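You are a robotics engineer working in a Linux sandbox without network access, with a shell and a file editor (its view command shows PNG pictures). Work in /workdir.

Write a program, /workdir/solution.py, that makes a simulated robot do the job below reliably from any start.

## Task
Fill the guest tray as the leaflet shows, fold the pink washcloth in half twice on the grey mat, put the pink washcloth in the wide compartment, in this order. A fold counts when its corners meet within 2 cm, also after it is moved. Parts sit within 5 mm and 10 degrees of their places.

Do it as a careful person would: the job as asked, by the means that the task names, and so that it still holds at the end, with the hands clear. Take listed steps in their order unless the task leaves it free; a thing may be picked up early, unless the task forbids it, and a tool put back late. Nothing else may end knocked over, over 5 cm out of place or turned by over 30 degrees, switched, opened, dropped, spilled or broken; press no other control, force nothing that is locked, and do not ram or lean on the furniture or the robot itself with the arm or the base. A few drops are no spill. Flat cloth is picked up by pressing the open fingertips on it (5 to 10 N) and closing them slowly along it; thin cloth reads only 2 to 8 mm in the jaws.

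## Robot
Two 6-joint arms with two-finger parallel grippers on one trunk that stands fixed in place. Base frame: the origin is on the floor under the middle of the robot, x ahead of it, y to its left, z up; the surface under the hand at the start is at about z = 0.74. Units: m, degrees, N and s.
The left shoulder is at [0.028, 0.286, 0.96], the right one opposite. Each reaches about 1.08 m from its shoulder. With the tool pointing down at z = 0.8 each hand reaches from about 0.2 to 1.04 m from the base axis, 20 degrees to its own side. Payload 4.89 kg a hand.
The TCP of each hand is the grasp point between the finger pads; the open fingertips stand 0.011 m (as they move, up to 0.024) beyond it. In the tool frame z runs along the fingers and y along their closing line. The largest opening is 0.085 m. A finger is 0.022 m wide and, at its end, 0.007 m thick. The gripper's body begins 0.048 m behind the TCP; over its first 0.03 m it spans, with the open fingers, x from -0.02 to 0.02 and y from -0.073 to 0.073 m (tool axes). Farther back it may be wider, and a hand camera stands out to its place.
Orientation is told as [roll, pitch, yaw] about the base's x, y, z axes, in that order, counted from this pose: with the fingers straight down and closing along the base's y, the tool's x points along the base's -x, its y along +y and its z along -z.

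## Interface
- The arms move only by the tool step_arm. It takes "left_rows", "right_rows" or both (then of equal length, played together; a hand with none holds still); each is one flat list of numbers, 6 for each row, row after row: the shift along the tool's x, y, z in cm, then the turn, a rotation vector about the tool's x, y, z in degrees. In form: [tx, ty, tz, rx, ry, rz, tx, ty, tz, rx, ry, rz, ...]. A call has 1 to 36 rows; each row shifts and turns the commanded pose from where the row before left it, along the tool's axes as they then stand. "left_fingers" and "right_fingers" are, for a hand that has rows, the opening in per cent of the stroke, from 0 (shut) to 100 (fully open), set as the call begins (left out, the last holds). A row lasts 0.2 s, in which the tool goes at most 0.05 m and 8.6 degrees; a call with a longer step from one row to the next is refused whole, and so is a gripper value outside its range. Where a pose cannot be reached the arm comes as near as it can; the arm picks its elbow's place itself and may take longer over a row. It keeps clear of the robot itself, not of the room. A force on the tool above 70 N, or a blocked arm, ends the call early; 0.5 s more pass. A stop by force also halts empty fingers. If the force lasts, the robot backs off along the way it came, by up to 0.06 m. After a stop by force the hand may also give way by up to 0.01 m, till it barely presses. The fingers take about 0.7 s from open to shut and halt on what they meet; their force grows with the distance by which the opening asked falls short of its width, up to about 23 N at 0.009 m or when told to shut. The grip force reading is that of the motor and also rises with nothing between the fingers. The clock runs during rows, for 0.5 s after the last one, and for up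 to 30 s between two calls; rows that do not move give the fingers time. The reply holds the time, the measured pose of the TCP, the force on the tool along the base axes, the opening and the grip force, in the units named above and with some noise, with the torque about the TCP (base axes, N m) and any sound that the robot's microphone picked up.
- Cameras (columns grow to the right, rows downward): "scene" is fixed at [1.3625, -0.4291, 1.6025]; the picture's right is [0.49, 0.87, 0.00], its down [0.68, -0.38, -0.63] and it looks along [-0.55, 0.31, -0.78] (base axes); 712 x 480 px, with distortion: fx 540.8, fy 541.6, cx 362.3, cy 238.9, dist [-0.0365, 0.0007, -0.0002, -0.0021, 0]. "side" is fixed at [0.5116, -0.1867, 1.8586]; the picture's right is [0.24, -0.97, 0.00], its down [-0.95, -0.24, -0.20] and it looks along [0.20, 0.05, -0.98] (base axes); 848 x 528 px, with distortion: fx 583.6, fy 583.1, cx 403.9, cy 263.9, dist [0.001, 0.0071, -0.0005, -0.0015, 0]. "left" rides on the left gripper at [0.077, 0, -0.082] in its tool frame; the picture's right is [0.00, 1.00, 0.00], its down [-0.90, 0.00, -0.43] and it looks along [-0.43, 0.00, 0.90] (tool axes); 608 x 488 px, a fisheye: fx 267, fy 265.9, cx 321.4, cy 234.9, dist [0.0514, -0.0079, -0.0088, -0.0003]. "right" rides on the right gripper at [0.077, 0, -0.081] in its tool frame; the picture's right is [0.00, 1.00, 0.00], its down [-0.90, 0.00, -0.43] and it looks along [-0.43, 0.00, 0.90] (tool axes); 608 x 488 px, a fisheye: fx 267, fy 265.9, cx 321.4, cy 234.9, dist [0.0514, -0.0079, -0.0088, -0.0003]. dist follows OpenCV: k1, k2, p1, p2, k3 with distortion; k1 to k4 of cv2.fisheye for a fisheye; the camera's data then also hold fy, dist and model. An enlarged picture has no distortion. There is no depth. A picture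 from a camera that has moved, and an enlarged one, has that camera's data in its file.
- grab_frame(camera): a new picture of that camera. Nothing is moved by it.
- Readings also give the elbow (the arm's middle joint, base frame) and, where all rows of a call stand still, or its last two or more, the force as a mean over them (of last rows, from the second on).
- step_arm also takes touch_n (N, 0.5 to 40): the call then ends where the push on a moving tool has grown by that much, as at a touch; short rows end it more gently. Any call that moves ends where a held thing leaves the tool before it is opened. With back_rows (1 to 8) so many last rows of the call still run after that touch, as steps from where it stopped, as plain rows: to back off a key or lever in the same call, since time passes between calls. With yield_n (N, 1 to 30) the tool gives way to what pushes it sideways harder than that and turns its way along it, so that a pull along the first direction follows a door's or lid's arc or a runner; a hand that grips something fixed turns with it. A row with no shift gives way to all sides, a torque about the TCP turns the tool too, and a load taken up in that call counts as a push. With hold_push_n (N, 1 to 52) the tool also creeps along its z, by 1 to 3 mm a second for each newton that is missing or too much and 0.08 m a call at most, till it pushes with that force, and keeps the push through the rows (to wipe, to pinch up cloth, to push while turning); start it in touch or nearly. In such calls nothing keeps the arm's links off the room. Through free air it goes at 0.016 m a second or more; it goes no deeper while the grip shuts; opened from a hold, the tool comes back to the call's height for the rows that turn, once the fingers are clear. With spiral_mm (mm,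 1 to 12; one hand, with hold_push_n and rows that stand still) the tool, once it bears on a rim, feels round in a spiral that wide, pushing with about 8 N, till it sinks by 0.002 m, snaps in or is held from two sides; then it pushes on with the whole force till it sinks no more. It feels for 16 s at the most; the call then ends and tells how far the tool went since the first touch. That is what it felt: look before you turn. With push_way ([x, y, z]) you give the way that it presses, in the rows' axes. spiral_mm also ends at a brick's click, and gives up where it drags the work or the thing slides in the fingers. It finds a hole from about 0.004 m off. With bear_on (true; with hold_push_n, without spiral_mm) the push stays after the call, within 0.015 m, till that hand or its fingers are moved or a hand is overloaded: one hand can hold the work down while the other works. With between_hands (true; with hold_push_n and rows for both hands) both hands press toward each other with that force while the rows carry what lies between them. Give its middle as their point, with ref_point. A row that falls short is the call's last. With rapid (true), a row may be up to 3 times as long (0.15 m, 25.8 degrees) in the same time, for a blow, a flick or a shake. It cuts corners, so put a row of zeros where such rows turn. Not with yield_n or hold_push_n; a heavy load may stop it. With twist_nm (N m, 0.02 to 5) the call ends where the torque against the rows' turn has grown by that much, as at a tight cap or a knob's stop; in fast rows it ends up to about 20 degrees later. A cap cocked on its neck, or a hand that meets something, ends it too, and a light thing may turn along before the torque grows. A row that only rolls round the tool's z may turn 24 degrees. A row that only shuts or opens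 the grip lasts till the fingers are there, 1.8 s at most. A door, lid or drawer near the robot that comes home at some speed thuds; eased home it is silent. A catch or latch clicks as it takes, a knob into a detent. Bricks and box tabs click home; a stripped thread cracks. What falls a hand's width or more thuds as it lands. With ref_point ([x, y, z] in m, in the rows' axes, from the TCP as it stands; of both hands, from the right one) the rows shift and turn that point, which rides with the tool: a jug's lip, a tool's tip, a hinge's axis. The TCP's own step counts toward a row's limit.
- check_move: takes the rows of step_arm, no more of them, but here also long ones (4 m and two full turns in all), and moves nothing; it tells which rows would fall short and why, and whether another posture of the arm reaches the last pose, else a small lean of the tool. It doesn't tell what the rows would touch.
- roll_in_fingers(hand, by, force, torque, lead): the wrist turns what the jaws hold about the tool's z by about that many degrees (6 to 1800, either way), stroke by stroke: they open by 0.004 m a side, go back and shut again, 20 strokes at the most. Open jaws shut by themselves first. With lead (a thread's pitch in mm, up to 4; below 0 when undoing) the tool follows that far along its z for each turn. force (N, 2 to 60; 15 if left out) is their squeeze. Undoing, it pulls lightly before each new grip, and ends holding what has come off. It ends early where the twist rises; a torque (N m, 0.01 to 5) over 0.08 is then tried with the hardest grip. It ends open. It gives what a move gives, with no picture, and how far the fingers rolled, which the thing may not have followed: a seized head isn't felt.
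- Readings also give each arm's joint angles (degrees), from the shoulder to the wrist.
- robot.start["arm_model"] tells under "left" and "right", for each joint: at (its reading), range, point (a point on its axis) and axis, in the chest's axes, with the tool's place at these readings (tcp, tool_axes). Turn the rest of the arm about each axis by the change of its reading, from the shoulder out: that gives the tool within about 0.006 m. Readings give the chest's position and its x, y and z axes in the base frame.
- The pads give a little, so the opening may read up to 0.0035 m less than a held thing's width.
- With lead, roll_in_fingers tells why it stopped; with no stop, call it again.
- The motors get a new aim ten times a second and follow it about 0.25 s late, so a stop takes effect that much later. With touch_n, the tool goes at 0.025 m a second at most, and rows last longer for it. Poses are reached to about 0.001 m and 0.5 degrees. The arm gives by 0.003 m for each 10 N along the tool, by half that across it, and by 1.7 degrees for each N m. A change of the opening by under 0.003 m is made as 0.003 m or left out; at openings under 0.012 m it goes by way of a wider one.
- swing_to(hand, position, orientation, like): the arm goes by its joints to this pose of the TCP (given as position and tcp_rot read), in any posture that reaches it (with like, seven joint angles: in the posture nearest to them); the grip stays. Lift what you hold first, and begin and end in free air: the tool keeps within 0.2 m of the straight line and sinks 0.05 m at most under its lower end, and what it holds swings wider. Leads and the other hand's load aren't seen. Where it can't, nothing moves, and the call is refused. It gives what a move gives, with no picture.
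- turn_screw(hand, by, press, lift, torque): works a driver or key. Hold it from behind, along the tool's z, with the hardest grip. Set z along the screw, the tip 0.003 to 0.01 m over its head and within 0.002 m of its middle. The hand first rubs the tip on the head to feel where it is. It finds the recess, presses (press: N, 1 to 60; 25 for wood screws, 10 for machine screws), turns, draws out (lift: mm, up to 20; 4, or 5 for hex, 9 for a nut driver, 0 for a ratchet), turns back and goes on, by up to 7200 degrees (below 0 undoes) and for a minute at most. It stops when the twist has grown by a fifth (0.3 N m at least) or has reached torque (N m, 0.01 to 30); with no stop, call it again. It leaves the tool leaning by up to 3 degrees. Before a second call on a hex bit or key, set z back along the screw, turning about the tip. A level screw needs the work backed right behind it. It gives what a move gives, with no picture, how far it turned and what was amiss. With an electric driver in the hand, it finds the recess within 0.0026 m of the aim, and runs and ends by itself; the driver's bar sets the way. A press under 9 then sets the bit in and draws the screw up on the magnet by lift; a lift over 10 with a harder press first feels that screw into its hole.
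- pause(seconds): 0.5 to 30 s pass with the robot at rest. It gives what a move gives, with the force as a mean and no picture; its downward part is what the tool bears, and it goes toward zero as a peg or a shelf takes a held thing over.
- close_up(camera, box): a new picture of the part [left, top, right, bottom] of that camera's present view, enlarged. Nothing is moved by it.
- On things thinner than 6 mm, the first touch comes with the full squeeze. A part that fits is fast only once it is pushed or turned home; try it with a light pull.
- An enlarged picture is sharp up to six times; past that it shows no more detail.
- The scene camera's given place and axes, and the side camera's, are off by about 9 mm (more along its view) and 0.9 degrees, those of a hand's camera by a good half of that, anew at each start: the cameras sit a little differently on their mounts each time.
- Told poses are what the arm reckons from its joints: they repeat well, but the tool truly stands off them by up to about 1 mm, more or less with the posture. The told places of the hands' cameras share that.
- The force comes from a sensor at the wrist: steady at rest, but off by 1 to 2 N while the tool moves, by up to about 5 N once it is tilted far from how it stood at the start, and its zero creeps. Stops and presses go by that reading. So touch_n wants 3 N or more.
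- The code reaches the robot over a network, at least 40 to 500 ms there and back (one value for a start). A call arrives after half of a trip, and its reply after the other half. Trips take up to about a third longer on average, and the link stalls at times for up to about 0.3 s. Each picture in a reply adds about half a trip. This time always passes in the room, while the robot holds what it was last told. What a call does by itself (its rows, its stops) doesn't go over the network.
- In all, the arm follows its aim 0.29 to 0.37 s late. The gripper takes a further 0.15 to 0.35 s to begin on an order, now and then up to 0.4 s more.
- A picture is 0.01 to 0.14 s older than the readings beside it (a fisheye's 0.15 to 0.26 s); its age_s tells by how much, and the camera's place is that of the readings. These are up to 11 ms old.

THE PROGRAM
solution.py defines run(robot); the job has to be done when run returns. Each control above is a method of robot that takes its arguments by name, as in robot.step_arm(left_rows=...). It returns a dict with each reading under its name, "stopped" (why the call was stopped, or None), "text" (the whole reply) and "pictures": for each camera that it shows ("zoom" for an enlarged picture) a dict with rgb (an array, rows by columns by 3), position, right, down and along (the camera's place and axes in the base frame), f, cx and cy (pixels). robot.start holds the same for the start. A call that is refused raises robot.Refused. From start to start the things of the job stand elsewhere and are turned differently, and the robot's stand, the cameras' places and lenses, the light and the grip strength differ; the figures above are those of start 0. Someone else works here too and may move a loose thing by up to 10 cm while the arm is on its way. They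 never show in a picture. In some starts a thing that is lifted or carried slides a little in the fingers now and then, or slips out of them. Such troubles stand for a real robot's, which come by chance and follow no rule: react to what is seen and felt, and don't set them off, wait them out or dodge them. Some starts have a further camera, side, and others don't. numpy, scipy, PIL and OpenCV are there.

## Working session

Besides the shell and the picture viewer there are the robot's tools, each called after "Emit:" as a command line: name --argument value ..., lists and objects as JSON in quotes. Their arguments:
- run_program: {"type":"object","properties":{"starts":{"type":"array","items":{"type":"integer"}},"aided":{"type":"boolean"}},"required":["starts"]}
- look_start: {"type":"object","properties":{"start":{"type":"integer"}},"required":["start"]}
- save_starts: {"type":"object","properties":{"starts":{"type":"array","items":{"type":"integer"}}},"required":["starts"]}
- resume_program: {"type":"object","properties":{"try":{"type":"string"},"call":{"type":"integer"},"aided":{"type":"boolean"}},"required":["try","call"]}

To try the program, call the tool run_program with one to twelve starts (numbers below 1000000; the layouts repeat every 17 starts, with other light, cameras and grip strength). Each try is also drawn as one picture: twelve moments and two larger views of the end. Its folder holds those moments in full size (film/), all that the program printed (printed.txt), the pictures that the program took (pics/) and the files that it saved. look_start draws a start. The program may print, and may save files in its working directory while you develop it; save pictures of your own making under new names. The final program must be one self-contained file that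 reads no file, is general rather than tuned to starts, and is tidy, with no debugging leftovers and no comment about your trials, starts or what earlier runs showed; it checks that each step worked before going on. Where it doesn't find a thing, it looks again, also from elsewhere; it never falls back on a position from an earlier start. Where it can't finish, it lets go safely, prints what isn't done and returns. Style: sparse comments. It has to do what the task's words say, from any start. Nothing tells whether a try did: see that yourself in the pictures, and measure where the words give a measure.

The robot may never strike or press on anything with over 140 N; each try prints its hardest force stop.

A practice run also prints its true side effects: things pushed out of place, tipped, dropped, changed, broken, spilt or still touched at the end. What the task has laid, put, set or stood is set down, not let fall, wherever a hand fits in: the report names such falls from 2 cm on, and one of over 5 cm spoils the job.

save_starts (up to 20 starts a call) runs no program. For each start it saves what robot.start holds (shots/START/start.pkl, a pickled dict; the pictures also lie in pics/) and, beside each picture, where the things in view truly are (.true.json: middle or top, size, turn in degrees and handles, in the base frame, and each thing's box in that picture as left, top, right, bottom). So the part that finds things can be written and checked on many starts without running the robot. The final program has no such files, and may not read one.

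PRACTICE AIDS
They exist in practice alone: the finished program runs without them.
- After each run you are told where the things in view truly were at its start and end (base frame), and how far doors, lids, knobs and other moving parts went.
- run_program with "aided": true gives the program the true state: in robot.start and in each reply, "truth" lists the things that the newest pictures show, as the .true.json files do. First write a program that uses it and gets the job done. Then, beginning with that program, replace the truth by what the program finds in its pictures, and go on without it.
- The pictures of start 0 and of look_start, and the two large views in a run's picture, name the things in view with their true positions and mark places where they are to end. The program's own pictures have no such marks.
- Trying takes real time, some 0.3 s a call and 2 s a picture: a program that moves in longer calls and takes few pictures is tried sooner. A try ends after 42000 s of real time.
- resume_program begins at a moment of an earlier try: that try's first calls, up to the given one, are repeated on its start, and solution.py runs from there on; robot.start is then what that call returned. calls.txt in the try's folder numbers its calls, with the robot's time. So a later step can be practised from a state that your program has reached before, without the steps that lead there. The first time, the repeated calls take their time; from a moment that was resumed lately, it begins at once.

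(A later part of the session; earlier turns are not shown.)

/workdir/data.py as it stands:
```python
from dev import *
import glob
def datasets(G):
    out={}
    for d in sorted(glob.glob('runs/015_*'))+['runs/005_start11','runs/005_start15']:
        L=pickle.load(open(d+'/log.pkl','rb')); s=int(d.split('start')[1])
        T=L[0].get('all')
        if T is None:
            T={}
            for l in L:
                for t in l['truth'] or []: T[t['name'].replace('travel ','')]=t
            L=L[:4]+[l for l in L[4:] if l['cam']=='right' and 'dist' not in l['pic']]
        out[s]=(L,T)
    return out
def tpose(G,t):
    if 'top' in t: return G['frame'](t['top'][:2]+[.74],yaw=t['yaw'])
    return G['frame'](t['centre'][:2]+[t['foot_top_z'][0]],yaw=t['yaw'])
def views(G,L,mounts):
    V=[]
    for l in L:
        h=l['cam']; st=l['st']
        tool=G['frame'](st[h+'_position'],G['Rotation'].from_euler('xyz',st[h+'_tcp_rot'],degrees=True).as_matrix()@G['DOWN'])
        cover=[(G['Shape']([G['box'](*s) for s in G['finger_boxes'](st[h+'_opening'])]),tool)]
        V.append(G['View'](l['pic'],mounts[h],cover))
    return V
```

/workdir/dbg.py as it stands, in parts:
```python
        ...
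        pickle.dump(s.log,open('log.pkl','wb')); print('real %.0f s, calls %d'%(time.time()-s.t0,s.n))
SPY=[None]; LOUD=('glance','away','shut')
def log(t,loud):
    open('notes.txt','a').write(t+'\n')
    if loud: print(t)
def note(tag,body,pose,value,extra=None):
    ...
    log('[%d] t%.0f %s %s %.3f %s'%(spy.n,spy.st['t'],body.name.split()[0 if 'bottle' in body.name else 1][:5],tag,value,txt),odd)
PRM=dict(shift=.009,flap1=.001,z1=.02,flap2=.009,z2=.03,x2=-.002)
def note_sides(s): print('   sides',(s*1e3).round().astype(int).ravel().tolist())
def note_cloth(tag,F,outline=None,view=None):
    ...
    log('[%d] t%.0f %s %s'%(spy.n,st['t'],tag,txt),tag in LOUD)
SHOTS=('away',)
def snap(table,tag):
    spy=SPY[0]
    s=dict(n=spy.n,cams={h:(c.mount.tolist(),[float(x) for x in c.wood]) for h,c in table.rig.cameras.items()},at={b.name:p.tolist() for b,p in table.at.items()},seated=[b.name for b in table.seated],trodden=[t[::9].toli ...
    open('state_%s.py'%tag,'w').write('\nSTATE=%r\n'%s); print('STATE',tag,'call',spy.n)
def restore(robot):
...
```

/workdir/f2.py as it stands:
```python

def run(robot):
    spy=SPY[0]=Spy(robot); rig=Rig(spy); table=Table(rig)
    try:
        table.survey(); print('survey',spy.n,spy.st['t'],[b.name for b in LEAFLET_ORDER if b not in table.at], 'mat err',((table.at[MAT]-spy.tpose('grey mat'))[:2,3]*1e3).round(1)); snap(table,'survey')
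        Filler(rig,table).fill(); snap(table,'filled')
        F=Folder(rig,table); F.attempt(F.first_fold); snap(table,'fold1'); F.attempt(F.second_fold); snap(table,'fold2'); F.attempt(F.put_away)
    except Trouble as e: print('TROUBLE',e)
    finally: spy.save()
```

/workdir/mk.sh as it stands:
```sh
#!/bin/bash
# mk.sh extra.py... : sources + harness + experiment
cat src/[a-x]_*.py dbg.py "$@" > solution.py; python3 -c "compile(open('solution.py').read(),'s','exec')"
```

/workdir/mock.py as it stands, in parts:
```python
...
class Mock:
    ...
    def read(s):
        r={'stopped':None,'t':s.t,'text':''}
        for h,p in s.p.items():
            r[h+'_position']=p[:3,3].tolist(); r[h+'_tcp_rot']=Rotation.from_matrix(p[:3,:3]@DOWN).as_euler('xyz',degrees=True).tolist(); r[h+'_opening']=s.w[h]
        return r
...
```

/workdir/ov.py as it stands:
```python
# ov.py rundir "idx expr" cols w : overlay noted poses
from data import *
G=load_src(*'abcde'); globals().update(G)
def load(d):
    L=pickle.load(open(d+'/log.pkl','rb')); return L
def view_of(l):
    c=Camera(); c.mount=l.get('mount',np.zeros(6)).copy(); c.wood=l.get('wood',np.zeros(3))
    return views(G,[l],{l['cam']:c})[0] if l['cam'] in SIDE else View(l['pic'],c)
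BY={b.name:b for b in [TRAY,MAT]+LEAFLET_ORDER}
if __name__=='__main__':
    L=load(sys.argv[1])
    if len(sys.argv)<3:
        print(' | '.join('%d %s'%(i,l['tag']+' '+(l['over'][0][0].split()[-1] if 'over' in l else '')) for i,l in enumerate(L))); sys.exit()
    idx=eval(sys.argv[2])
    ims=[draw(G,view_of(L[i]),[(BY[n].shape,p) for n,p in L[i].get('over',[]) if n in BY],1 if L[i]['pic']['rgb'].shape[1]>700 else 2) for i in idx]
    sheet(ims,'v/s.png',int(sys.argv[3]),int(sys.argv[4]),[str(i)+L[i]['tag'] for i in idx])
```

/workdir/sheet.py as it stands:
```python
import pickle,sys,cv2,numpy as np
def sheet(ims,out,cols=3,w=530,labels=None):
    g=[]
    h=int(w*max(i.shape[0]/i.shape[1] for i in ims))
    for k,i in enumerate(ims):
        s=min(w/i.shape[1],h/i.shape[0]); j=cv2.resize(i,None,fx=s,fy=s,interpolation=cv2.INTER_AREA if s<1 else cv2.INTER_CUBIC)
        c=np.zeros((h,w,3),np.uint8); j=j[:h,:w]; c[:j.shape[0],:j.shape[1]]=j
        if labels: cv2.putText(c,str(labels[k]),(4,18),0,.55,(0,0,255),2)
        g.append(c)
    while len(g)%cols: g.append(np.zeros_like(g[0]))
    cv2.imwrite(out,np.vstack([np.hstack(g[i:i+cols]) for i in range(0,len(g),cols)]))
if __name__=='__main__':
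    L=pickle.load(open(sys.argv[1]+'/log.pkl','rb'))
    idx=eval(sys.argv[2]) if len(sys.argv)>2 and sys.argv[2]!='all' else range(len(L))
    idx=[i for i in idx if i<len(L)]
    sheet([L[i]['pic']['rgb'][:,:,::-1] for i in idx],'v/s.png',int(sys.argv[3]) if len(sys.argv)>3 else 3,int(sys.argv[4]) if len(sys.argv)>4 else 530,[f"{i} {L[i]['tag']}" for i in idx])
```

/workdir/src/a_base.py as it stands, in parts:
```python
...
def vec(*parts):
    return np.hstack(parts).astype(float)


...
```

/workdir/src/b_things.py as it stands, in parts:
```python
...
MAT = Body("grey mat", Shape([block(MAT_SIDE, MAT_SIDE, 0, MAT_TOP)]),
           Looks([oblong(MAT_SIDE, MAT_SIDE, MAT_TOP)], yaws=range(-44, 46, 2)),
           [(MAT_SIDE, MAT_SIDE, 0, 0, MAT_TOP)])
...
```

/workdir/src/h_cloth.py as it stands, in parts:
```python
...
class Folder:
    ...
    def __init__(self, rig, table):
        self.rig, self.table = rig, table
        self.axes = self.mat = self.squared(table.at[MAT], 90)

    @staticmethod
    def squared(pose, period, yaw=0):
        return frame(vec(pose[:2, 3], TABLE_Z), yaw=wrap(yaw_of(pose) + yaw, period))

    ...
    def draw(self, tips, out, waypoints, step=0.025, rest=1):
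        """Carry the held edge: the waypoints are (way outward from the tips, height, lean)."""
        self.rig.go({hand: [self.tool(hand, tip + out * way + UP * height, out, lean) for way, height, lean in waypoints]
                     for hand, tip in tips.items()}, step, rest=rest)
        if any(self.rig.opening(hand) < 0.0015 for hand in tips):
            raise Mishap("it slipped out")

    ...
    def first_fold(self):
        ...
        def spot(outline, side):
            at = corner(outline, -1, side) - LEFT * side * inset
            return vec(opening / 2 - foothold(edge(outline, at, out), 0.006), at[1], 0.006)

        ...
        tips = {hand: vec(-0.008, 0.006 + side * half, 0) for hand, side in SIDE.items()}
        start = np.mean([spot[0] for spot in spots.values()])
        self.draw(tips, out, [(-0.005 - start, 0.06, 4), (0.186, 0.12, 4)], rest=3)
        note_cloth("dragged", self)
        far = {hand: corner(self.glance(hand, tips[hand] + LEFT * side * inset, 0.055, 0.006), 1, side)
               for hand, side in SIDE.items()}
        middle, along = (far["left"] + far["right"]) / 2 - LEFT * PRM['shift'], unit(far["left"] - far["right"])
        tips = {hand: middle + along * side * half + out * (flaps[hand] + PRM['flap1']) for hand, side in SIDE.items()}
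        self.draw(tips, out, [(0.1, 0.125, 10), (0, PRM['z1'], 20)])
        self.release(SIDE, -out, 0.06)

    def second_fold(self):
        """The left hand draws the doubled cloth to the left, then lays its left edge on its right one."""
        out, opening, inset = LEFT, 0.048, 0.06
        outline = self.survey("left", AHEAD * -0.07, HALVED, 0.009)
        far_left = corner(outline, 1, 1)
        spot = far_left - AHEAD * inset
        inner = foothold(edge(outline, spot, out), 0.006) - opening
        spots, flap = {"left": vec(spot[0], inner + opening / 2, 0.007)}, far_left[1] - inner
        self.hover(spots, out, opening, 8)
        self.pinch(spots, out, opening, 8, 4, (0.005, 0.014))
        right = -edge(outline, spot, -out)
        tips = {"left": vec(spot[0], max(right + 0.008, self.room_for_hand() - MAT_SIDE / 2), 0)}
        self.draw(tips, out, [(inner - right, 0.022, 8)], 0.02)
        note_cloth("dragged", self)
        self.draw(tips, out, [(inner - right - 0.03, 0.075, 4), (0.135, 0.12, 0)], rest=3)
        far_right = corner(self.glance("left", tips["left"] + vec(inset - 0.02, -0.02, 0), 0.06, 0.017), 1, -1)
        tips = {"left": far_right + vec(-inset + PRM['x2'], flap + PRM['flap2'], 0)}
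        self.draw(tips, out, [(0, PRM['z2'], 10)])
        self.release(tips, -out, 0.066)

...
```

```bash
cd /workdir
for s in 36 44; do grep -v glance runs/023_start$s/notes.txt | sed -n '/press/,$p' | cut -c1-170; done; python3 ov.py runs/023_start36 | tr '|' '\n' | tail -14 | tr '\n' '|'
```

```text
[187] t309 press (-132 138 6) (-124 -121 6) (139 -115 6) (130 145 6) top 9 l(-115 118 5) w40.5 F[-3, 1, 8] r(-108 -101 5) w40.8 F[0, 0, 2]
[188] t311 shut (-114 137 9) (-108 -121 8) (129 -115 6) (119 144 6) top 20 l(-112 118 5) w4.9 F[5, 0, 8] r(-107 -101 5) w4.3 F[2, 0, 8]
[189] t315 dragged (-196 135 120) (-196 -124 120) (-8 -123 6) (-11 137 6) top 131 l(-195 116 116) w4.3 F[0, 0, -1] r(-194 -103 117) w4.3 F[0, 1, 0]
[192] t319 down (-49 126 23) (-45 -131 22) (-8 -123 6) (-11 137 6) top 33 l(-46 106 20) w4.3 F[-2, 1, 1] r(-43 -112 20) w4.3 F[0, 2, 0]
[195] t323 open (-5 125 17) (-17 -132 21) (-8 -123 6) (-11 137 6) top 22 l(-21 106 25) w60.5 F[-2, 2, 1] r(-17 -112 25) w60.5 F[0, 1, 0]
[197] t325 away (-4 125 16) (-15 -132 20) (-8 -123 6) (-11 137 6) top 20 l(-20 106 115) w60.5 F[-1, 2, 0] r(-17 -112 114) w60.5 F[0, 1, 0]
[202] t339 press (-4 125 16) (-15 -132 20) (-8 -123 6) (-11 137 6) top 20 l(-62 112 7) w48.9 F[-4, 3, 8]
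[207] t346 shut (-19 116 34) (-15 -132 20) (-8 -123 6) (-34 126 6) top 41 l(-61 91 7) w8.9 F[-1, 2, 6]
[208] t348 dragged (-7 113 42) (-14 -129 19) (-7 -121 6) (-35 127 11) top 48 l(-62 94 18) w8.4 F[-1, 0, 0]
[211] t353 down (-18 -79 64) (-13 -130 19) (-7 -121 6) (-43 -42 34) top 64 SPREAD 92 l(-75 -73 29) w8.4 F[0, 1, 0]
[214] t358 open (-20 -129 19) (-12 -130 16) (-7 -121 6) (-30 -126 26) top 37 SPREAD 23 l(-75 -101 36) w66.4 F[0, 1, 0]
[216] t360 away (-20 -129 19) (-12 -130 16) (-7 -121 6) (-30 -126 26) top 37 SPREAD 23 l(-74 -101 127) w66.4 F[0, 0, 0]
[223] t377 press (-21 -129 19) (-12 -130 16) (-7 -121 6) (-30 -125 26) top 37 SPREAD 23 r(-64 -104 13) w62.4 F[0, 1, 1]
[228] t386 shut (-26 -99 29) (-23 -107 22) (-18 -105 19) (-34 -77 66) top 66 SPREAD 32 r(-63 -77 12) w13.5 F[1, -3, 8]
[229] t389 up (-27 -64 180) (-23 -70 170) (-18 -67 167) (-36 -46 219) top 218 SPREAD 27 r(-66 -43 166) w12.7 F[0, 1, 0]
[232] t401 down (-51 -47 28) (-56 -50 20) (-57 -58 14) (-32 -49 68) top 68 SPREAD 26 r(-28 -12 19) w12.4 F[2, 1, 4]
[235] t405 open (-75 -56 18) (-79 -60 11) (-65 -67 9) (-73 -51 28) top 39 SPREAD 17 r(-51 -12 21) w55.9 F[1, 1, 1]
[237] t407 away (-75 -56 18) (-79 -60 11) (-65 -67 9) (-73 -51 28) top 39 SPREAD 17 r(-51 -12 111) w55.9 F[2, 0, -1]
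[187] t297 press (-135 130 6) (-118 -129 6) (144 -114 6) (127 145 6) top 9 l(-118 109 4) w40.8 F[-2, 0, 8] r(-103 -109 5) w40.8 F[-1, 0, 7]
[188] t300 shut (-118 130 8) (-101 -128 8) (135 -115 6) (115 143 6) top 20 l(-116 109 5) w4.4 F[5, -2, 8] r(-100 -109 5) w4.4 F[5, 2, 7]
[189] t303 dragged (-196 137 119) (-196 -122 119) (-9 -123 6) (-11 136 6) top 130 l(-195 115 117) w4.4 F[0, -1, 0] r(-195 -103 116) w4.4 F[0, 1, 0]
[192] t307 down (-50 128 23) (-45 -131 22) (-8 -123 6) (-12 136 6) top 34 l(-48 108 20) w4.4 F[0, -2, 1] r(-43 -111 20) w4.4 F[0, 1, 1]
[195] t311 open (-4 126 16) (-7 -131 19) (-8 -123 6) (-12 136 6) top 20 l(-22 108 25) w60.4 F[0, -1, 0] r(-18 -112 25) w60.4 F[0, 0, 1]
[197] t314 away (-5 126 17) (-7 -131 19) (-9 -123 6) (-12 136 6) top 20 l(-22 108 115) w60.4 F[0, -1, 0] r(-18 -112 115) w60.4 F[0, 0, 0]
[202] t327 press (-4 126 16) (-7 -131 19) (-9 -123 6) (-12 136 6) top 20 l(-62 109 6) w48.8 F[-3, 1, 8]
[207] t339 shut (-15 120 29) (-7 -131 19) (-9 -123 6) (-36 123 6) top 32 l(-62 90 7) w8.8 F[-3, 1, 7]
[208] t341 dragged (-13 121 38) (-7 -129 19) (-8 -121 6) (-34 125 12) top 43 l(-63 94 18) w8.8 F[0, 0, 0]
[211] t346 down (-14 -49 47) (-6 -129 19) (-8 -121 6) (-44 -38 30) top 54 SPREAD 98 l(-68 -71 30) w8.3 F[0, 0, 1]
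[214] t350 open (-12 -131 20) (-5 -129 16) (-8 -121 6) (-20 -126 26) top 38 SPREAD 15 l(-68 -99 37) w66.8 F[0, 0, 0]
[216] t352 away (-12 -131 20) (-5 -129 16) (-8 -121 6) (-20 -126 26) top 38 SPREAD 15 l(-69 -99 127) w66.8 F[0, 0, 0]
[223] t368 press (-12 -131 20) (-5 -129 16) (-8 -121 6) (-20 -125 27) top 37 SPREAD 15 r(-57 -104 10) w62.7 F[0, -1, 6]
[228] t376 shut (-19 -99 36) (-15 -106 30) (-18 -102 22) (-27 -75 65) top 65 SPREAD 33 r(-57 -76 13) w13.3 F[1, -1, 8]
[229] t380 up (-22 -67 249) (-16 -72 243) (-20 -68 236) (-31 -49 280) top 280 SPREAD 27 r(-58 -43 227) w12.8 F[0, 0, -1]
[232] t393 down (-48 -52 39) (-52 -58 33) (-55 -49 21) (-22 -48 69) top 69 SPREAD 32 r(-27 -13 19) w12.8 F[2, 1, 3]
[235] t397 open (-76 -59 20) (-78 -62 12) (-69 -58 9) (-73 -54 29) top 38 SPREAD 10 r(-50 -14 21) w55.9 F[0, 0, 0]
[237] t399 away (-76 -59 20) (-78 -62 12) (-69 -58 9) (-73 -54 29) top 38 SPREAD 10 r(-50 -13 111) w55.9 F[0, 0, -1]
 54  seated bottle | 55  glance  | 56  glance  | 57  glance  | 58  glance  | 59  glance  | 60 away  | 61 away glance  | 62 away glance  | 63 away  | 64 away  | 65 away glance  | 66 away  | 67 away glance |
```

```bash
cd /workdir && python3 sheet.py runs/023_start36 "[60,61,62,63,64,65,66,67]" 4 480
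```

```text
(no output)
```

View /workdir/v/s.png

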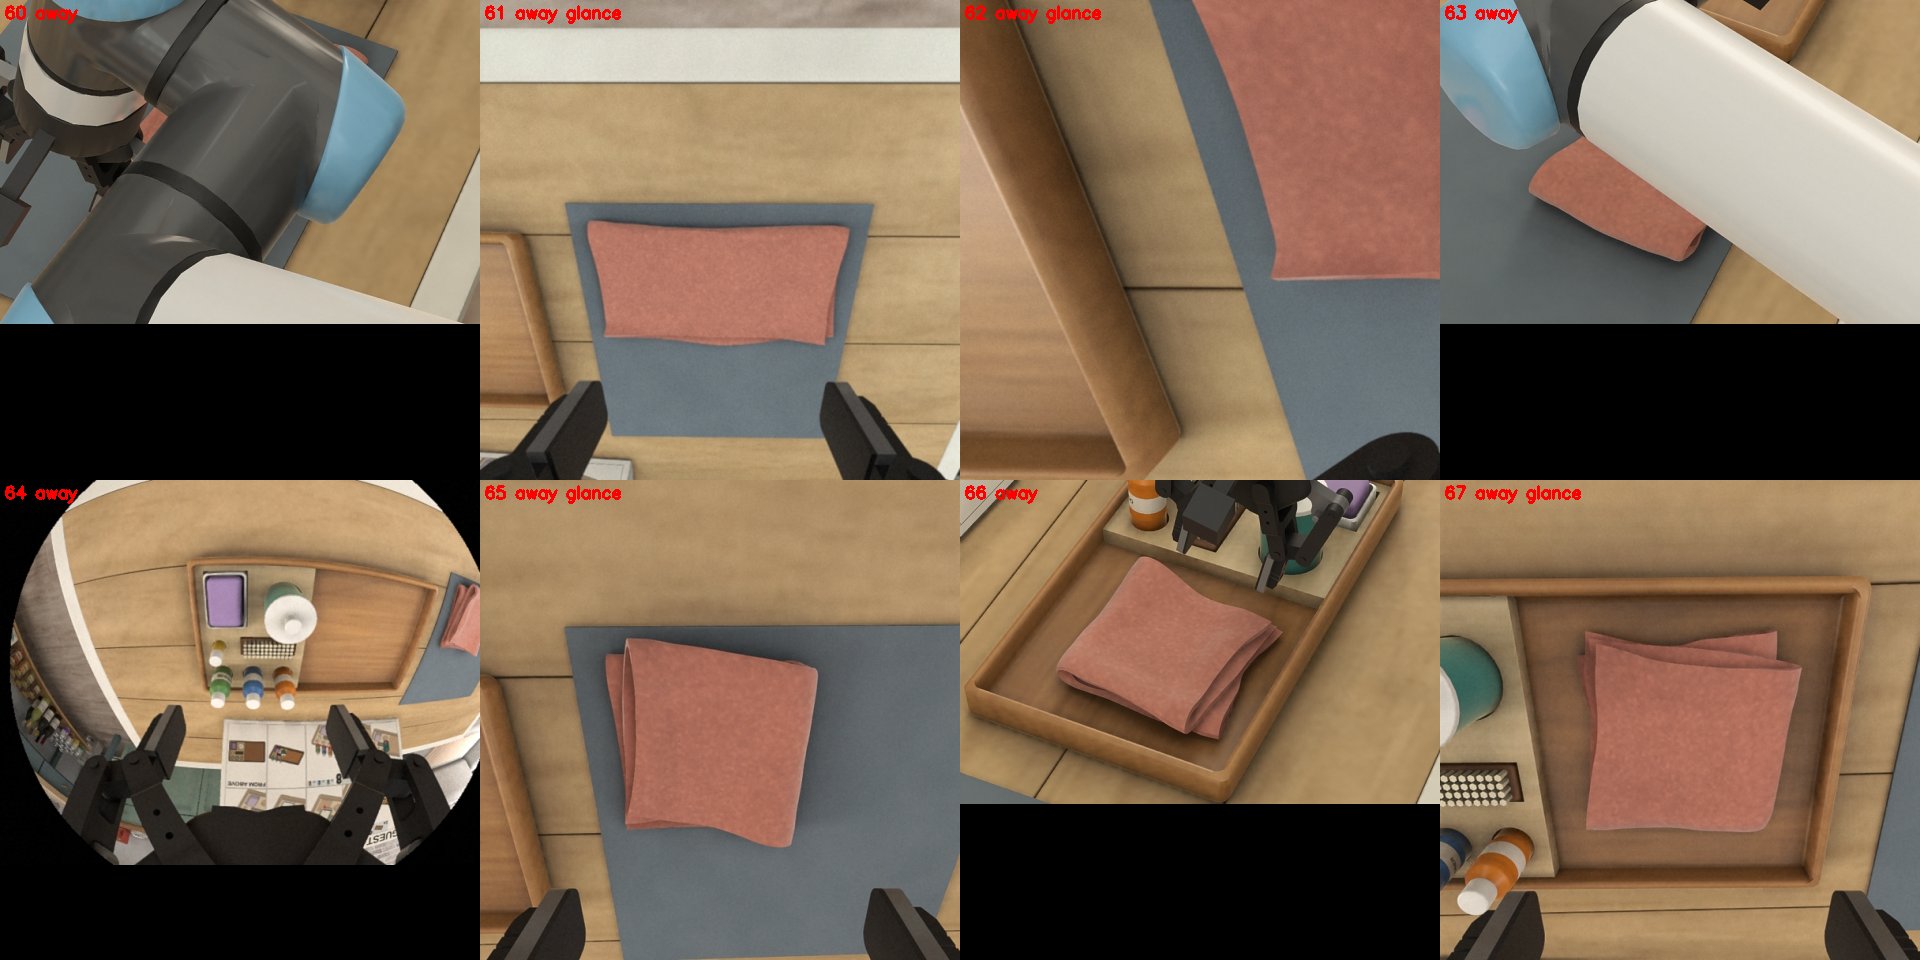

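```bash
cd /workdir && python3 - <<'E'
s=open('src/h_cloth.py').read()
s=s.replace('''        self.axes = self.mat = self.squared(table.at[MAT], 90)
''','''        self.axes = self.mat = self.squared(table.at[MAT], 90)
        self.skew = 0.0
''')
s=s.replace('''        self.draw(tips, out, [(0.1, 0.125, 10), (0, PRM['z1'], 20)])
''','''        self.skew = far["right"][0] - far["left"][0]
        self.draw(tips, out, [(0.1, 0.125, 10), (0, PRM['z1'], 20)])
''')
s=s.replace('''        tips = {"left": far_right + vec(-inset + PRM['x2'], flap + PRM['flap2'], 0)}
''','''        tips = {"left": vec(spot[0] + self.skew + PRM['x2'], far_right[1] + flap + PRM['flap2'], 0)}
''')
open('src/h_cloth.py','w').write(s)
s=open('dbg.py').read()
s=s.replace("PRM=dict(shift=.009,flap1=.001,z1=.02,flap2=.009,z2=.03,x2=-.002)","PRM=dict(shift=.006,flap1=.002,z1=.02,flap2=.0105,z2=.03,x2=-.003)")
s=s.replace("LOUD=('glance','away','shut')","LOUD=('away',)").replace("print('   sides',(s*1e3).round().astype(int).ravel().tolist())","log('   sides %s'%(s*1e3).round().astype(int).ravel().tolist(),0)")
s=s.replace("print('STATE',tag,'call',spy.n)","log('STATE %s call %d'%(tag,spy.n),0)").replace("SHOTS=('away',)","SHOTS=()")
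s=s.replace("    if loud: print(t)","    if loud: print(t.split(' l(')[0].split(' r(')[0])")
open('dbg.py','w').write(s)
E
./mk.sh f2.py
```

```text
(no output)
```

Emit:
run_program --starts '[51,37,38,39,46,47,49,50]' --aided true

```text
start 51: the program ran to its end; ended at 351 s after 179 calls; force stops 0; side effects: none; picture: runs/024_start51/film.png
truly, at the start (base frame, m): guest tray middle [0.858, -0.238, 0.754], turned -85.0 degrees; travel shampoo bottle middle [0.651, -0.009, 0.781], turned -52.0 degrees; travel conditioner bottle middle [0.677, 0.077, 0.781], turned -32.0 degrees; travel lotion bottle middle [0.656, 0.23, 0.781], turned 52.0 degrees; nail brush middle [0.667, -0.343, 0.754], turned 1.0 degrees; lip balm middle [0.647, 0.177, 0.768], turned 144.0 degrees; rinsing cup middle [0.676, -0.083, 0.778], turned -66.0 degrees; soap dish middle [0.657, -0.162, 0.751], turned -89.0 degrees; guest soap middle [0.679, -0.251, 0.751], turned -96.0 degrees; cup lid middle [0.762, -0.518, 0.753], turned -50.0 degrees; pink washcloth middle [0.881, 0.135, 0.746], its own corners [[0.737, 0.261, 0.746], [0.753, 0.001, 0.746], [1.015, 0.013, 0.746], [1.0, 0.273, 0.746]], 100% lying open; grey mat top [0.885, 0.145, 0.743], turned -90.0 degrees; wide compartment top [0.852, -0.162, 0.746], turned -85.0 degrees
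truly, at the end (base frame, m): guest tray middle [0.858, -0.238, 0.754], turned -85.0 degrees; travel shampoo bottle middle [0.651, -0.009, 0.781], turned -52.0 degrees; travel conditioner bottle middle [0.677, 0.077, 0.781], turned -32.0 degrees; travel lotion bottle middle [0.622, 0.294, 0.755], turned 27.0 degrees; nail brush middle [0.883, -0.315, 0.76], turned -86.0 degrees; lip balm middle [0.889, -0.387, 0.774], turned 104.0 degrees; rinsing cup middle [0.811, -0.305, 0.784], turned -95.0 degrees; soap dish middle [0.817, -0.38, 0.757], turned -86.0 degrees; guest soap middle [0.817, -0.379, 0.769], turned -86.0 degrees; cup lid middle [0.811, -0.305, 0.828], turned -30.0 degrees; pink washcloth middle [0.881, 0.135, 0.746], its own corners [[0.737, 0.261, 0.746], [0.753, 0.001, 0.746], [1.015, 0.013, 0.746], [1.0, 0.273, 0.746]], 100% lying open; grey mat top [0.885, 0.145, 0.743], turned -90.0 degrees; wide compartment top [0.852, -0.163, 0.746], turned -85.0 degrees
survey 18 40.9 [] mat err [0.3 0.3]
[129] t264 lid at 0.050 err 51.4 83.6  0.4 lean 0.0/0 z 0.74
cup lid: the cup lid is not between the fingers
[132] t269 lid review 0.097 err  0.9 -0.1  0.4 lean 0.0/0 z 0.74
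   [160] stopped: stopped in row 6 (right hand): the held thing left the tool; the commanded pose is now the measured one
lotion bottle: stopped in row 6 (right hand): the held thing left the tool; the commanded pose is now the measured one
TROUBLE the lotion bottle was not found
real 655 s, calls 179

start 37: the program ran to its end; ended at 492 s after 253 calls; force stops 0; side effects: none; picture: runs/024_start37/film.png
truly, at the start (base frame, m): guest tray middle [0.887, -0.214, 0.754], turned -85.0 degrees; travel shampoo bottle middle [0.684, 0.388, 0.781], turned -66.0 degrees; travel conditioner bottle middle [0.645, 0.064, 0.781], turned 146.0 degrees; travel lotion bottle middle [0.67, 0.205, 0.781], turned 159.0 degrees; nail brush middle [0.677, -0.27, 0.754], turned -8.0 degrees; lip balm middle [0.736, -0.003, 0.768], turned -51.0 degrees; rinsing cup middle [0.655, -0.021, 0.778], turned 2.0 degrees; soap dish middle [0.704, -0.108, 0.751], turned 167.0 degrees; guest soap middle [0.671, -0.199, 0.751], turned -67.0 degrees; cup lid middle [0.682, -0.395, 0.753], turned 88.0 degrees; pink washcloth middle [0.887, 0.194, 0.746], its own corners [[0.746, 0.323, 0.746], [0.756, 0.063, 0.746], [1.019, 0.069, 0.746], [1.009, 0.329, 0.746]], 100% lying open; grey mat top [0.885, 0.195, 0.743], turned -90.0 degrees; wide compartment top [0.88, -0.139, 0.746], turned -85.0 degrees
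truly, at the end (base frame, m): guest tray middle [0.887, -0.215, 0.754], turned -85.0 degrees; travel shampoo bottle middle [0.961, -0.262, 0.787], turned -164.0 degrees; travel conditioner bottle middle [0.965, -0.31, 0.787], turned 76.0 degrees; travel lotion bottle middle [0.97, -0.358, 0.787], turned 119.0 degrees; nail brush middle [0.911, -0.291, 0.76], turned -85.0 degrees; lip balm middle [0.918, -0.364, 0.774], turned -75.0 degrees; rinsing cup middle [0.841, -0.282, 0.784], turned -23.0 degrees; soap dish middle [0.847, -0.356, 0.757], turned -85.0 degrees; guest soap middle [0.847, -0.357, 0.769], turned -85.0 degrees; cup lid middle [0.841, -0.283, 0.828], turned 108.0 degrees; pink washcloth middle [0.873, -0.133, 0.759], its own corners [[0.817, -0.204, 0.757], [0.816, -0.195, 0.751], [0.826, -0.196, 0.749], [0.821, -0.201, 0.77]], 26% lying open; grey mat top [0.885, 0.195, 0.743], turned -90.0 degrees; wide compartment top [0.88, -0.139, 0.746], turned -85.0 degrees; leaflet middle [1.17, -0.11, 0.873], turned -90.0 degrees
survey 18 36.5 [] mat err [1.2 0.8]
[29] t62 brush held 0.549 err  0.4 -4.9  1.2 yaw -0.0 lean 1.1/0 z 0.845
[34] t75 brush spiral 0.001 
[89] t168 balm spiral 0.001 
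[190] t351 shamp held 0.543 err  0.7 -0.5 -0.1 lean 1.3/1 z 0.865
[213] t399 away (-7 127 16) (-11 -129 19) (-8 -124 6) (-13 136 6) top 21
[231] t437 away (-2 -132 22) (-9 -128 14) (-7 -123 6) (-9 -125 26) top 37 SPREAD 10
[251] t486 away (-69 -59 17) (-69 -50 11) (-59 -52 9) (-64 -57 30) top 38 SPREAD 12
real 1402 s, calls 253

start 38: the program ran to its end; ended at 450 s after 251 calls; force stops 0; side effects: none; picture: runs/024_start38/film.png
truly, at the start (base frame, m): guest tray middle [0.892, -0.193, 0.754], turned -84.0 degrees; travel shampoo bottle middle [0.683, 0.064, 0.781], turned 1.0 degrees; travel conditioner bottle middle [0.68, 0.149, 0.781], turned 140.0 degrees; travel lotion bottle middle [0.668, 0.269, 0.781], turned -164.0 degrees; nail brush middle [0.699, -0.29, 0.754], turned -118.0 degrees; lip balm middle [0.637, 0.079, 0.768], turned -68.0 degrees; rinsing cup middle [0.659, -0.028, 0.778], turned -34.0 degrees; soap dish middle [0.672, -0.115, 0.751], turned -90.0 degrees; guest soap middle [0.668, -0.187, 0.751], turned 108.0 degrees; cup lid middle [0.723, -0.455, 0.753], turned 52.0 degrees; pink washcloth middle [0.887, 0.194, 0.746], its own corners [[0.746, 0.323, 0.746], [0.756, 0.063, 0.746], [1.019, 0.069, 0.746], [1.009, 0.329, 0.746]], 100% lying open; grey mat top [0.885, 0.195, 0.743], turned -90.0 degrees; wide compartment top [0.885, -0.117, 0.746], turned -84.0 degrees
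truly, at the end (base frame, m): guest tray middle [0.892, -0.193, 0.754], turned -84.0 degrees; travel shampoo bottle middle [0.967, -0.239, 0.787], turned -39.0 degrees; travel conditioner bottle middle [0.971, -0.287, 0.787], turned 56.0 degrees; travel lotion bottle middle [0.977, -0.335, 0.787], turned 158.0 degrees; nail brush middle [0.918, -0.269, 0.76], turned -84.0 degrees; lip balm middle [0.925, -0.341, 0.774], turned -92.0 degrees; rinsing cup middle [0.847, -0.26, 0.784], turned -58.0 degrees; soap dish middle [0.854, -0.335, 0.757], turned -84.0 degrees; guest soap middle [0.854, -0.336, 0.769], turned 96.0 degrees; cup lid middle [0.847, -0.261, 0.828], turned 72.0 degrees; pink washcloth middle [0.875, -0.118, 0.759], its own corners [[0.818, -0.182, 0.766], [0.811, -0.185, 0.754], [0.817, -0.185, 0.749], [0.831, -0.178, 0.771]], 28% lying open; grey mat top [0.885, 0.195, 0.743], turned -90.0 degrees; wide compartment top [0.885, -0.117, 0.746], turned -84.0 degrees; leaflet middle [1.163, -0.118, 0.873], turned -85.0 degrees
survey 18 34.5 [] mat err [-0.1  0.3]
[211] t362 away (-10 130 16) (-11 -128 20) (-8 -124 6) (-12 135 6) top 20
[229] t398 away (-10 -120 23) (-8 -124 16) (-7 -122 6) (-13 -106 28) top 42 SPREAD 18
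[249] t445 away (-72 -58 26) (-80 -61 14) (-74 -61 9) (-59 -56 31) top 40 SPREAD 21
real 1286 s, calls 251

start 39: the program ran to its end; ended at 608 s after 321 calls; force stops 0; side effects: none; picture: runs/024_start39/film.png
truly, at the start (base frame, m): guest tray middle [0.899, -0.142, 0.754], turned -95.0 degrees; travel shampoo bottle middle [0.62, 0.081, 0.781], turned 170.0 degrees; travel conditioner bottle middle [0.685, 0.252, 0.781], turned -160.0 degrees; travel lotion bottle middle [0.665, 0.334, 0.781], turned -143.0 degrees; nail brush middle [0.709, -0.239, 0.754], turned 166.0 degrees; lip balm middle [0.691, 0.161, 0.768], turned -87.0 degrees; rinsing cup middle [0.72, 0.041, 0.778], turned 69.0 degrees; soap dish middle [0.675, -0.063, 0.751], turned -66.0 degrees; guest soap middle [0.698, -0.149, 0.751], turned -107.0 degrees; cup lid middle [0.646, -0.421, 0.753], turned -72.0 degrees; pink washcloth middle [0.896, 0.231, 0.746], its own corners [[0.754, 0.359, 0.746], [0.766, 0.099, 0.746], [1.028, 0.107, 0.746], [1.017, 0.367, 0.746]], 100% lying open; grey mat top [0.885, 0.245, 0.743], turned -90.0 degrees; wide compartment top [0.905, -0.067, 0.746], turned -95.0 degrees
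truly, at the end (base frame, m): guest tray middle [0.905, -0.146, 0.754], turned -96.0 degrees; travel shampoo bottle middle [0.969, -0.205, 0.787], turned -135.0 degrees; travel conditioner bottle middle [0.964, -0.253, 0.787], turned 120.0 degrees; travel lotion bottle middle [0.96, -0.301, 0.787], turned 166.0 degrees; nail brush middle [0.915, -0.225, 0.76], turned -96.0 degrees; lip balm middle [0.908, -0.298, 0.774], turned -121.0 degrees; rinsing cup middle [0.847, -0.203, 0.784], turned 48.0 degrees; soap dish middle [0.84, -0.279, 0.757], turned -96.0 degrees; guest soap middle [0.84, -0.277, 0.769], turned -96.0 degrees; cup lid middle [0.847, -0.203, 0.828], turned -48.0 degrees; pink washcloth middle [0.9, -0.063, 0.762], its own corners [[0.832, -0.118, 0.749], [0.839, -0.108, 0.749], [0.847, -0.1, 0.749], [0.839, -0.118, 0.773]], 26% lying open; grey mat top [0.885, 0.245, 0.743], turned -90.0 degrees; wide compartment top [0.913, -0.07, 0.746], turned -96.0 degrees; leaflet middle [1.148, -0.13, 0.873], turned -89.0 degrees
survey 18 34.9 [] mat err [0.6 2.4]
[34] t83 brush spiral 0.009 
[55] t115 tray tray 0.209 err -4.6  1.8 -0.4 yaw 0.3 lean 0.0/0 z 0.74
[59] t121 tray tray 0.120 err -5.0  2.6 -0.3 yaw 0.1 lean 0.0/0 z 0.74
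[63] t126 tray tray 0.208 err -4.3  1.8 -0.4 yaw 0.4 lean 0.0/0 z 0.74
[87] t178 brush spiral 0.009 
[129] t246 dish spiral 0.000 
[163] t299 tray tray 0.460 err -0.6  2.4 -0.4 yaw 0.4 lean 0.0/0 z 0.74
[166] t319 balm spiral 0.014 
[281] t517 away (-9 126 17) (-18 -128 19) (-9 -126 6) (-13 133 6) top 20
[299] t554 away (-4 -125 24) (-15 -125 14) (-8 -123 6) (-10 -113 29) top 41 SPREAD 13
[319] t602 away (-75 -55 9) (-69 -45 9) (-62 -36 9) (-68 -55 33) top 46 SPREAD 23
real 1697 s, calls 321

start 46: the program ran to its end; ended at 293 s after 190 calls; force stops 0; side effects: none; picture: runs/024_start46/film.png
truly, at the start (base frame, m): guest tray middle [0.904, -0.24, 0.754], turned 87.0 degrees; travel shampoo bottle middle [0.729, 0.015, 0.781], turned 75.0 degrees; travel conditioner bottle middle [0.713, 0.155, 0.781], turned -139.0 degrees; travel lotion bottle middle [0.691, 0.259, 0.781], turned 101.0 degrees; nail brush middle [0.739, -0.349, 0.754], turned -94.0 degrees; lip balm middle [0.747, 0.061, 0.768], turned 113.0 degrees; rinsing cup middle [0.713, -0.072, 0.778], turned -101.0 degrees; soap dish middle [0.712, -0.166, 0.751], turned -95.0 degrees; guest soap middle [0.709, -0.245, 0.751], turned -101.0 degrees; cup lid middle [0.821, -0.528, 0.753], turned -152.0 degrees; pink washcloth middle [0.937, 0.144, 0.746], its own corners [[0.796, 0.273, 0.746], [0.806, 0.013, 0.746], [1.069, 0.019, 0.746], [1.059, 0.279, 0.746]], 100% lying open; grey mat top [0.935, 0.145, 0.743], turned -90.0 degrees; wide compartment top [0.9, -0.315, 0.746], turned 87.0 degrees
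truly, at the end (base frame, m): guest tray middle [0.904, -0.24, 0.754], turned 87.0 degrees; travel shampoo bottle middle [0.729, 0.015, 0.781], turned 75.0 degrees; travel conditioner bottle middle [0.748, 0.099, 0.755], turned -142.0 degrees; travel lotion bottle middle [0.842, -0.088, 0.787], turned 70.0 degrees; nail brush middle [0.889, -0.16, 0.76], turned -93.0 degrees; lip balm middle [0.894, -0.087, 0.774], turned 94.0 degrees; rinsing cup middle [0.959, -0.18, 0.784], turned -105.0 degrees; soap dish middle [0.964, -0.104, 0.757], turned -93.0 degrees; guest soap middle [0.963, -0.105, 0.769], turned -93.0 degrees; cup lid middle [0.96, -0.179, 0.828], turned -126.0 degrees; pink washcloth middle [0.937, 0.144, 0.746], its own corners [[0.796, 0.273, 0.746], [0.806, 0.013, 0.746], [1.069, 0.019, 0.746], [1.059, 0.279, 0.746]], 100% lying open; grey mat top [0.935, 0.145, 0.743], turned -90.0 degrees; wide compartment top [0.9, -0.315, 0.746], turned 87.0 degrees
survey 18 33.7 [] mat err [-0.5 -0.2]
   [28] stopped: stopped in row 5 (right hand): the held thing left the tool; the commanded pose is now the measured one
nail brush: stopped in row 5 (right hand): the held thing left the tool; the commanded pose is now the measured one
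[154] t246 lotio held 0.456 err -3.3 -0.5 12.0 lean 0.3/1 z 0.852
   [171] stopped: stopped in row 8 (right hand): the held thing left the tool; the commanded pose is now the measured one
conditioner bottle: stopped in row 8 (right hand): the held thing left the tool; the commanded pose is now the measured one
TROUBLE the conditioner bottle was not found
real 576 s, calls 190

start 47: the program ran to its end; ended at 305 s after 187 calls; force stops 0; side effects: none; picture: runs/024_start47/film.png
truly, at the start (base frame, m): guest tray middle [0.879, -0.186, 0.754], turned 86.0 degrees; travel shampoo bottle middle [0.655, 0.028, 0.781], turned -21.0 degrees; travel conditioner bottle middle [0.677, 0.214, 0.781], turned 115.0 degrees; travel lotion bottle middle [0.685, 0.121, 0.781], turned -25.0 degrees; nail brush middle [0.688, -0.291, 0.754], turned -2.0 degrees; lip balm middle [0.601, 0.148, 0.768], turned -22.0 degrees; rinsing cup middle [0.686, 0.33, 0.778], turned 170.0 degrees; soap dish middle [0.692, -0.073, 0.751], turned 90.0 degrees; guest soap middle [0.657, -0.192, 0.751], turned -116.0 degrees; cup lid middle [0.701, -0.394, 0.753], turned 170.0 degrees; pink washcloth middle [0.887, 0.194, 0.746], its own corners [[0.746, 0.323, 0.746], [0.756, 0.063, 0.746], [1.019, 0.069, 0.746], [1.009, 0.329, 0.746]], 100% lying open; grey mat top [0.885, 0.195, 0.743], turned -90.0 degrees; wide compartment top [0.874, -0.262, 0.746], turned 86.0 degrees
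truly, at the end (base frame, m): guest tray middle [0.879, -0.186, 0.754], turned 86.0 degrees; travel shampoo bottle middle [0.655, 0.028, 0.781], turned -21.0 degrees; travel conditioner bottle middle [0.816, -0.081, 0.787], turned 142.0 degrees; travel lotion bottle middle [0.819, -0.032, 0.787], turned -43.0 degrees; nail brush middle [0.866, -0.106, 0.76], turned 86.0 degrees; lip balm middle [0.872, -0.034, 0.774], turned -40.0 degrees; rinsing cup middle [0.935, -0.127, 0.784], turned 137.0 degrees; soap dish middle [0.94, -0.051, 0.757], turned 87.0 degrees; guest soap middle [0.939, -0.052, 0.769], turned -94.0 degrees; cup lid middle [0.935, -0.127, 0.828], turned -163.0 degrees; pink washcloth middle [0.887, 0.194, 0.746], its own corners [[0.746, 0.323, 0.746], [0.756, 0.063, 0.746], [1.019, 0.069, 0.746], [1.009, 0.329, 0.746]], 100% lying open; grey mat top [0.885, 0.195, 0.743], turned -90.0 degrees; wide compartment top [0.874, -0.262, 0.746], turned 86.0 degrees
survey 18 34.7 ['shampoo bottle'] mat err [4.2 2.1]
[34] t81 brush spiral 0.014 
TROUBLE the shampoo bottle was not found
real 587 s, calls 187

start 49: the program ran to its end; ended at 229 s after 123 calls; force stops 0; side effects: gt cup is still touched; picture: runs/024_start49/film.png
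truly, at the start (base frame, m): guest tray middle [0.92, -0.279, 0.754], turned 72.0 degrees; travel shampoo bottle middle [0.729, 0.423, 0.781], turned 114.0 degrees; travel conditioner bottle middle [0.676, 0.025, 0.781], turned -174.0 degrees; travel lotion bottle middle [0.695, 0.109, 0.781], turned -60.0 degrees; nail brush middle [0.673, -0.188, 0.754], turned 99.0 degrees; lip balm middle [0.743, 0.283, 0.768], turned -9.0 degrees; rinsing cup middle [0.668, -0.06, 0.778], turned 173.0 degrees; soap dish middle [0.869, 0.019, 0.751], turned -14.0 degrees; guest soap middle [0.742, 0.01, 0.751], turned 92.0 degrees; cup lid middle [0.708, -0.374, 0.753], turned 121.0 degrees; pink washcloth middle [0.947, 0.233, 0.746], its own corners [[0.804, 0.359, 0.746], [0.819, 0.1, 0.746], [1.081, 0.111, 0.746], [1.066, 0.371, 0.746]], 100% lying open; grey mat top [0.935, 0.245, 0.743], turned -90.0 degrees; wide compartment top [0.897, -0.352, 0.746], turned 72.0 degrees
truly, at the end (base frame, m): guest tray middle [0.925, -0.278, 0.754], turned 72.0 degrees; travel shampoo bottle middle [0.729, 0.423, 0.781], turned 114.0 degrees; travel conditioner bottle middle [0.676, 0.025, 0.781], turned -174.0 degrees; travel lotion bottle middle [0.695, 0.109, 0.781], turned -60.0 degrees; nail brush middle [0.933, -0.197, 0.76], turned 72.0 degrees; lip balm middle [0.955, -0.129, 0.774], turned -27.0 degrees; rinsing cup middle [0.997, -0.237, 0.872], turned 153.0 degrees; soap dish middle [1.017, -0.163, 0.757], turned -108.0 degrees; guest soap middle [1.016, -0.163, 0.769], turned -107.0 degrees; cup lid middle [0.708, -0.374, 0.753], turned 121.0 degrees; pink washcloth middle [0.947, 0.233, 0.746], its own corners [[0.804, 0.359, 0.746], [0.819, 0.1, 0.746], [1.081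, 0.111, 0.746], [1.066, 0.371, 0.746]], 100% lying open; grey mat top [0.935, 0.245, 0.743], turned -90.0 degrees; wide compartment top [0.902, -0.35, 0.746], turned 72.0 degrees; leaflet middle [1.196, -0.145, 0.873], turned -91.0 degrees
survey 18 35.3 [] mat err [-4.3  5.6]
[47] t88 dish held 0.545 err -2.0  0.6 -0.4 yaw -0.1 lean 0.2/1 z 0.845
[47] t88 dish held 0.545 err -2.0  0.6 -0.4 yaw -0.1 lean 0.2/1 z 0.845
[61] t115 soap at 0.315 err -43.2 78.6  0.9 yaw 0.2 lean 0.0/0 z 0.74
guest soap: the guest soap is not between the fingers
[64] t119 soap review 0.089 err  0.3  0.1 -0.0 yaw 0.0 lean 0.0/0 z 0.74
[112] t199 cup held 0.454 err  0.1  0.4 -1.1 lean 0.4/0 z 0.845
[114] t203 cup held 0.415 err -11.4  1.2 12.1 lean 1.3/21 z 0.75
[117] t218 cup spiral 0.007 
[119] t221 cup held 0.459 err -2.4 -0.3 -3.6 lean 1.6/43 z 0.834
[121] t225 cup held 0.364 err  4.6 -0.6  5.6 lean 1.6/21 z 0.747
[121] t225 tray tray 0.380 err -4.0 -0.1 -0.8 yaw 0.5 lean 0.0/0 z 0.74
[123] t229 cup held 0.352 err -6.2  1.8 13.8 lean 1.0/24 z 0.824
[123] t229 cup held 0.480 err -9.9  3.7 25.9 lean 19.5/24 z 0.824
TROUBLE there is no room to put the rinsing cup down
real 475 s, calls 123

start 50: the program ran to its end; ended at 517 s after 241 calls; force stops 0; side effects: none; picture: runs/024_start50/film.png
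truly, at the start (base frame, m): guest tray middle [0.897, -0.133, 0.754], turned -91.0 degrees; travel shampoo bottle middle [0.631, 0.213, 0.781], turned -97.0 degrees; travel conditioner bottle middle [0.687, 0.212, 0.781], turned -25.0 degrees; travel lotion bottle middle [0.675, 0.309, 0.781], turned -89.0 degrees; nail brush middle [0.677, -0.397, 0.754], turned 62.0 degrees; lip balm middle [0.646, 0.058, 0.768], turned -3.0 degrees; rinsing cup middle [0.705, 0.027, 0.778], turned -10.0 degrees; soap dish middle [0.655, -0.074, 0.751], turned 172.0 degrees; guest soap middle [0.729, -0.164, 0.751], turned -103.0 degrees; cup lid middle [0.665, -0.263, 0.753], turned -76.0 degrees; pink washcloth middle [0.894, 0.236, 0.746], its own corners [[0.754, 0.365, 0.746], [0.762, 0.106, 0.746], [1.025, 0.111, 0.746], [1.016, 0.371, 0.746]], 100% lying open; grey mat top [0.885, 0.245, 0.743], turned -90.0 degrees; wide compartment top [0.898, -0.057, 0.746], turned -91.0 degrees
truly, at the end (base frame, m): guest tray middle [0.897, -0.133, 0.754], turned -91.0 degrees; travel shampoo bottle middle [0.965, -0.188, 0.787], turned -159.0 degrees; travel conditioner bottle middle [0.964, -0.236, 0.787], turned -102.0 degrees; travel lotion bottle middle [0.964, -0.283, 0.787], turned -135.0 degrees; nail brush middle [0.913, -0.213, 0.76], turned 89.0 degrees; lip balm middle [0.911, -0.284, 0.774], turned -4.0 degrees; rinsing cup middle [0.843, -0.196, 0.784], turned -34.0 degrees; soap dish middle [0.842, -0.269, 0.757], turned 89.0 degrees; guest soap middle [0.842, -0.27, 0.769], turned -91.0 degrees; cup lid middle [0.844, -0.195, 0.828], turned -77.0 degrees; pink washcloth middle [0.896, -0.061, 0.759], its own corners [[0.848, -0.132, 0.753], [0.824, -0.067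, 0.771], [0.829, -0.115, 0.749], [0.862, -0.129, 0.758]], 29% lying open; grey mat top [0.885, 0.245, 0.743], turned -90.0 degrees; wide compartment top [0.898, -0.057, 0.746], turned -91.0 degrees; leaflet middle [1.18, -0.003, 0.873], turned -89.0 degrees
survey 18 40.2 [] mat err [ 36.3 -33.5]
[106] t215 cup spiral 0.001 
[174] t350 shamp held 0.546 err  0.3  0.0  0.2 lean 2.9/2 z 0.864
[174] t350 shamp held 0.546 err  0.3  0.0  0.2 lean 2.9/2 z 0.864
[197] t408 away (-18 127 13) (-79 -120 22) (-19 -118 6) (-24 142 6) top 36
[215] t450 away (-16 -79 20) (-74 -104 21) (-18 -98 6) (-17 -66 27) top 38 SPREAD 68
[237] t507 away (-49 -76 13) (-74 -12 31) (-68 -60 9) (-35 -73 18) top 39 SPREAD 72
real 1520 s, calls 241
```

```bash
cd /workdir
for s in 51 46; do grep -n "stopped\|STATE" -B4 runs/024_start$s/notes.txt | grep -A1 -B4 "left the" | cut -c1-120; done; ls runs/024_start51 runs/024_start51/film; sed -n 155,162p runs/024_start51/calls.txt | cut -c1-250
```

```text
60-[150] t300 lid seated 0.854 err  1.1  0.4 -1.0 lean 1.1/0 z 0.814
61-[152] t306 lotio review 0.001 err  0.3 -0.1  0.0 lean 0.0/0 z 0.74
62-[156] t313 lotio at 0.921 err  0.4  0.1 -0.1 lean 0.0/0 z 0.74
63-[158] t317 lotio gripped 0.030 
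64:   [160] stopped: stopped in row 6 (right hand): the held thing left the tool; the commanded pose is now the measured
1:STATE survey call 18
2-[20] t44 brush review 0.001 err -0.1  4.0 -0.1 yaw 2.1 lean 0.0/0 z 0.74
3-[24] t48 brush at 0.707 err -0.1 -0.0  0.4 yaw -0.1 lean 0.0/0 z 0.74
4-[26] t51 brush gripped 0.023 
5:   [28] stopped: stopped in row 5 (right hand): the held thing left the tool; the commanded pose is now the measured o
--
--
66-[161] t257 lotio seated 0.831 err  0.4  0.2  0.8 lean 0.1/0 z 0.746
67-[163] t261 condi review 0.001 err  0.3 -0.4  0.0 lean 0.0/0 z 0.74
68-[167] t267 condi at 0.912 err -0.0  0.0  0.5 lean 0.0/0 z 0.74
69-[169] t269 condi gripped 0.030 
70:   [171] stopped: stopped in row 8 (right hand): the held thing left the tool; the commanded pose is now the measured
runs/024_start51:
calls.txt
film
film.png
log.pkl
notes.txt
pics
printed.txt
solution.py
state_survey.py

runs/024_start51/film:
00_0s.png
01_19s.png
02_41s.png
03_64s.png
04_88s.png
05_107s.png
06_139s.png
07_169s.png
08_210s.png
09_249s.png
10_310s.png
11_351s.png
155 313.3 s step_arm
156 313.7 s close_up
157 315.4 s step_arm
158 317.4 s step_arm
159 319.0 s step_arm
160 321.1 s step_arm
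161 322.4 s step_arm
162 326.9 s step_arm
```

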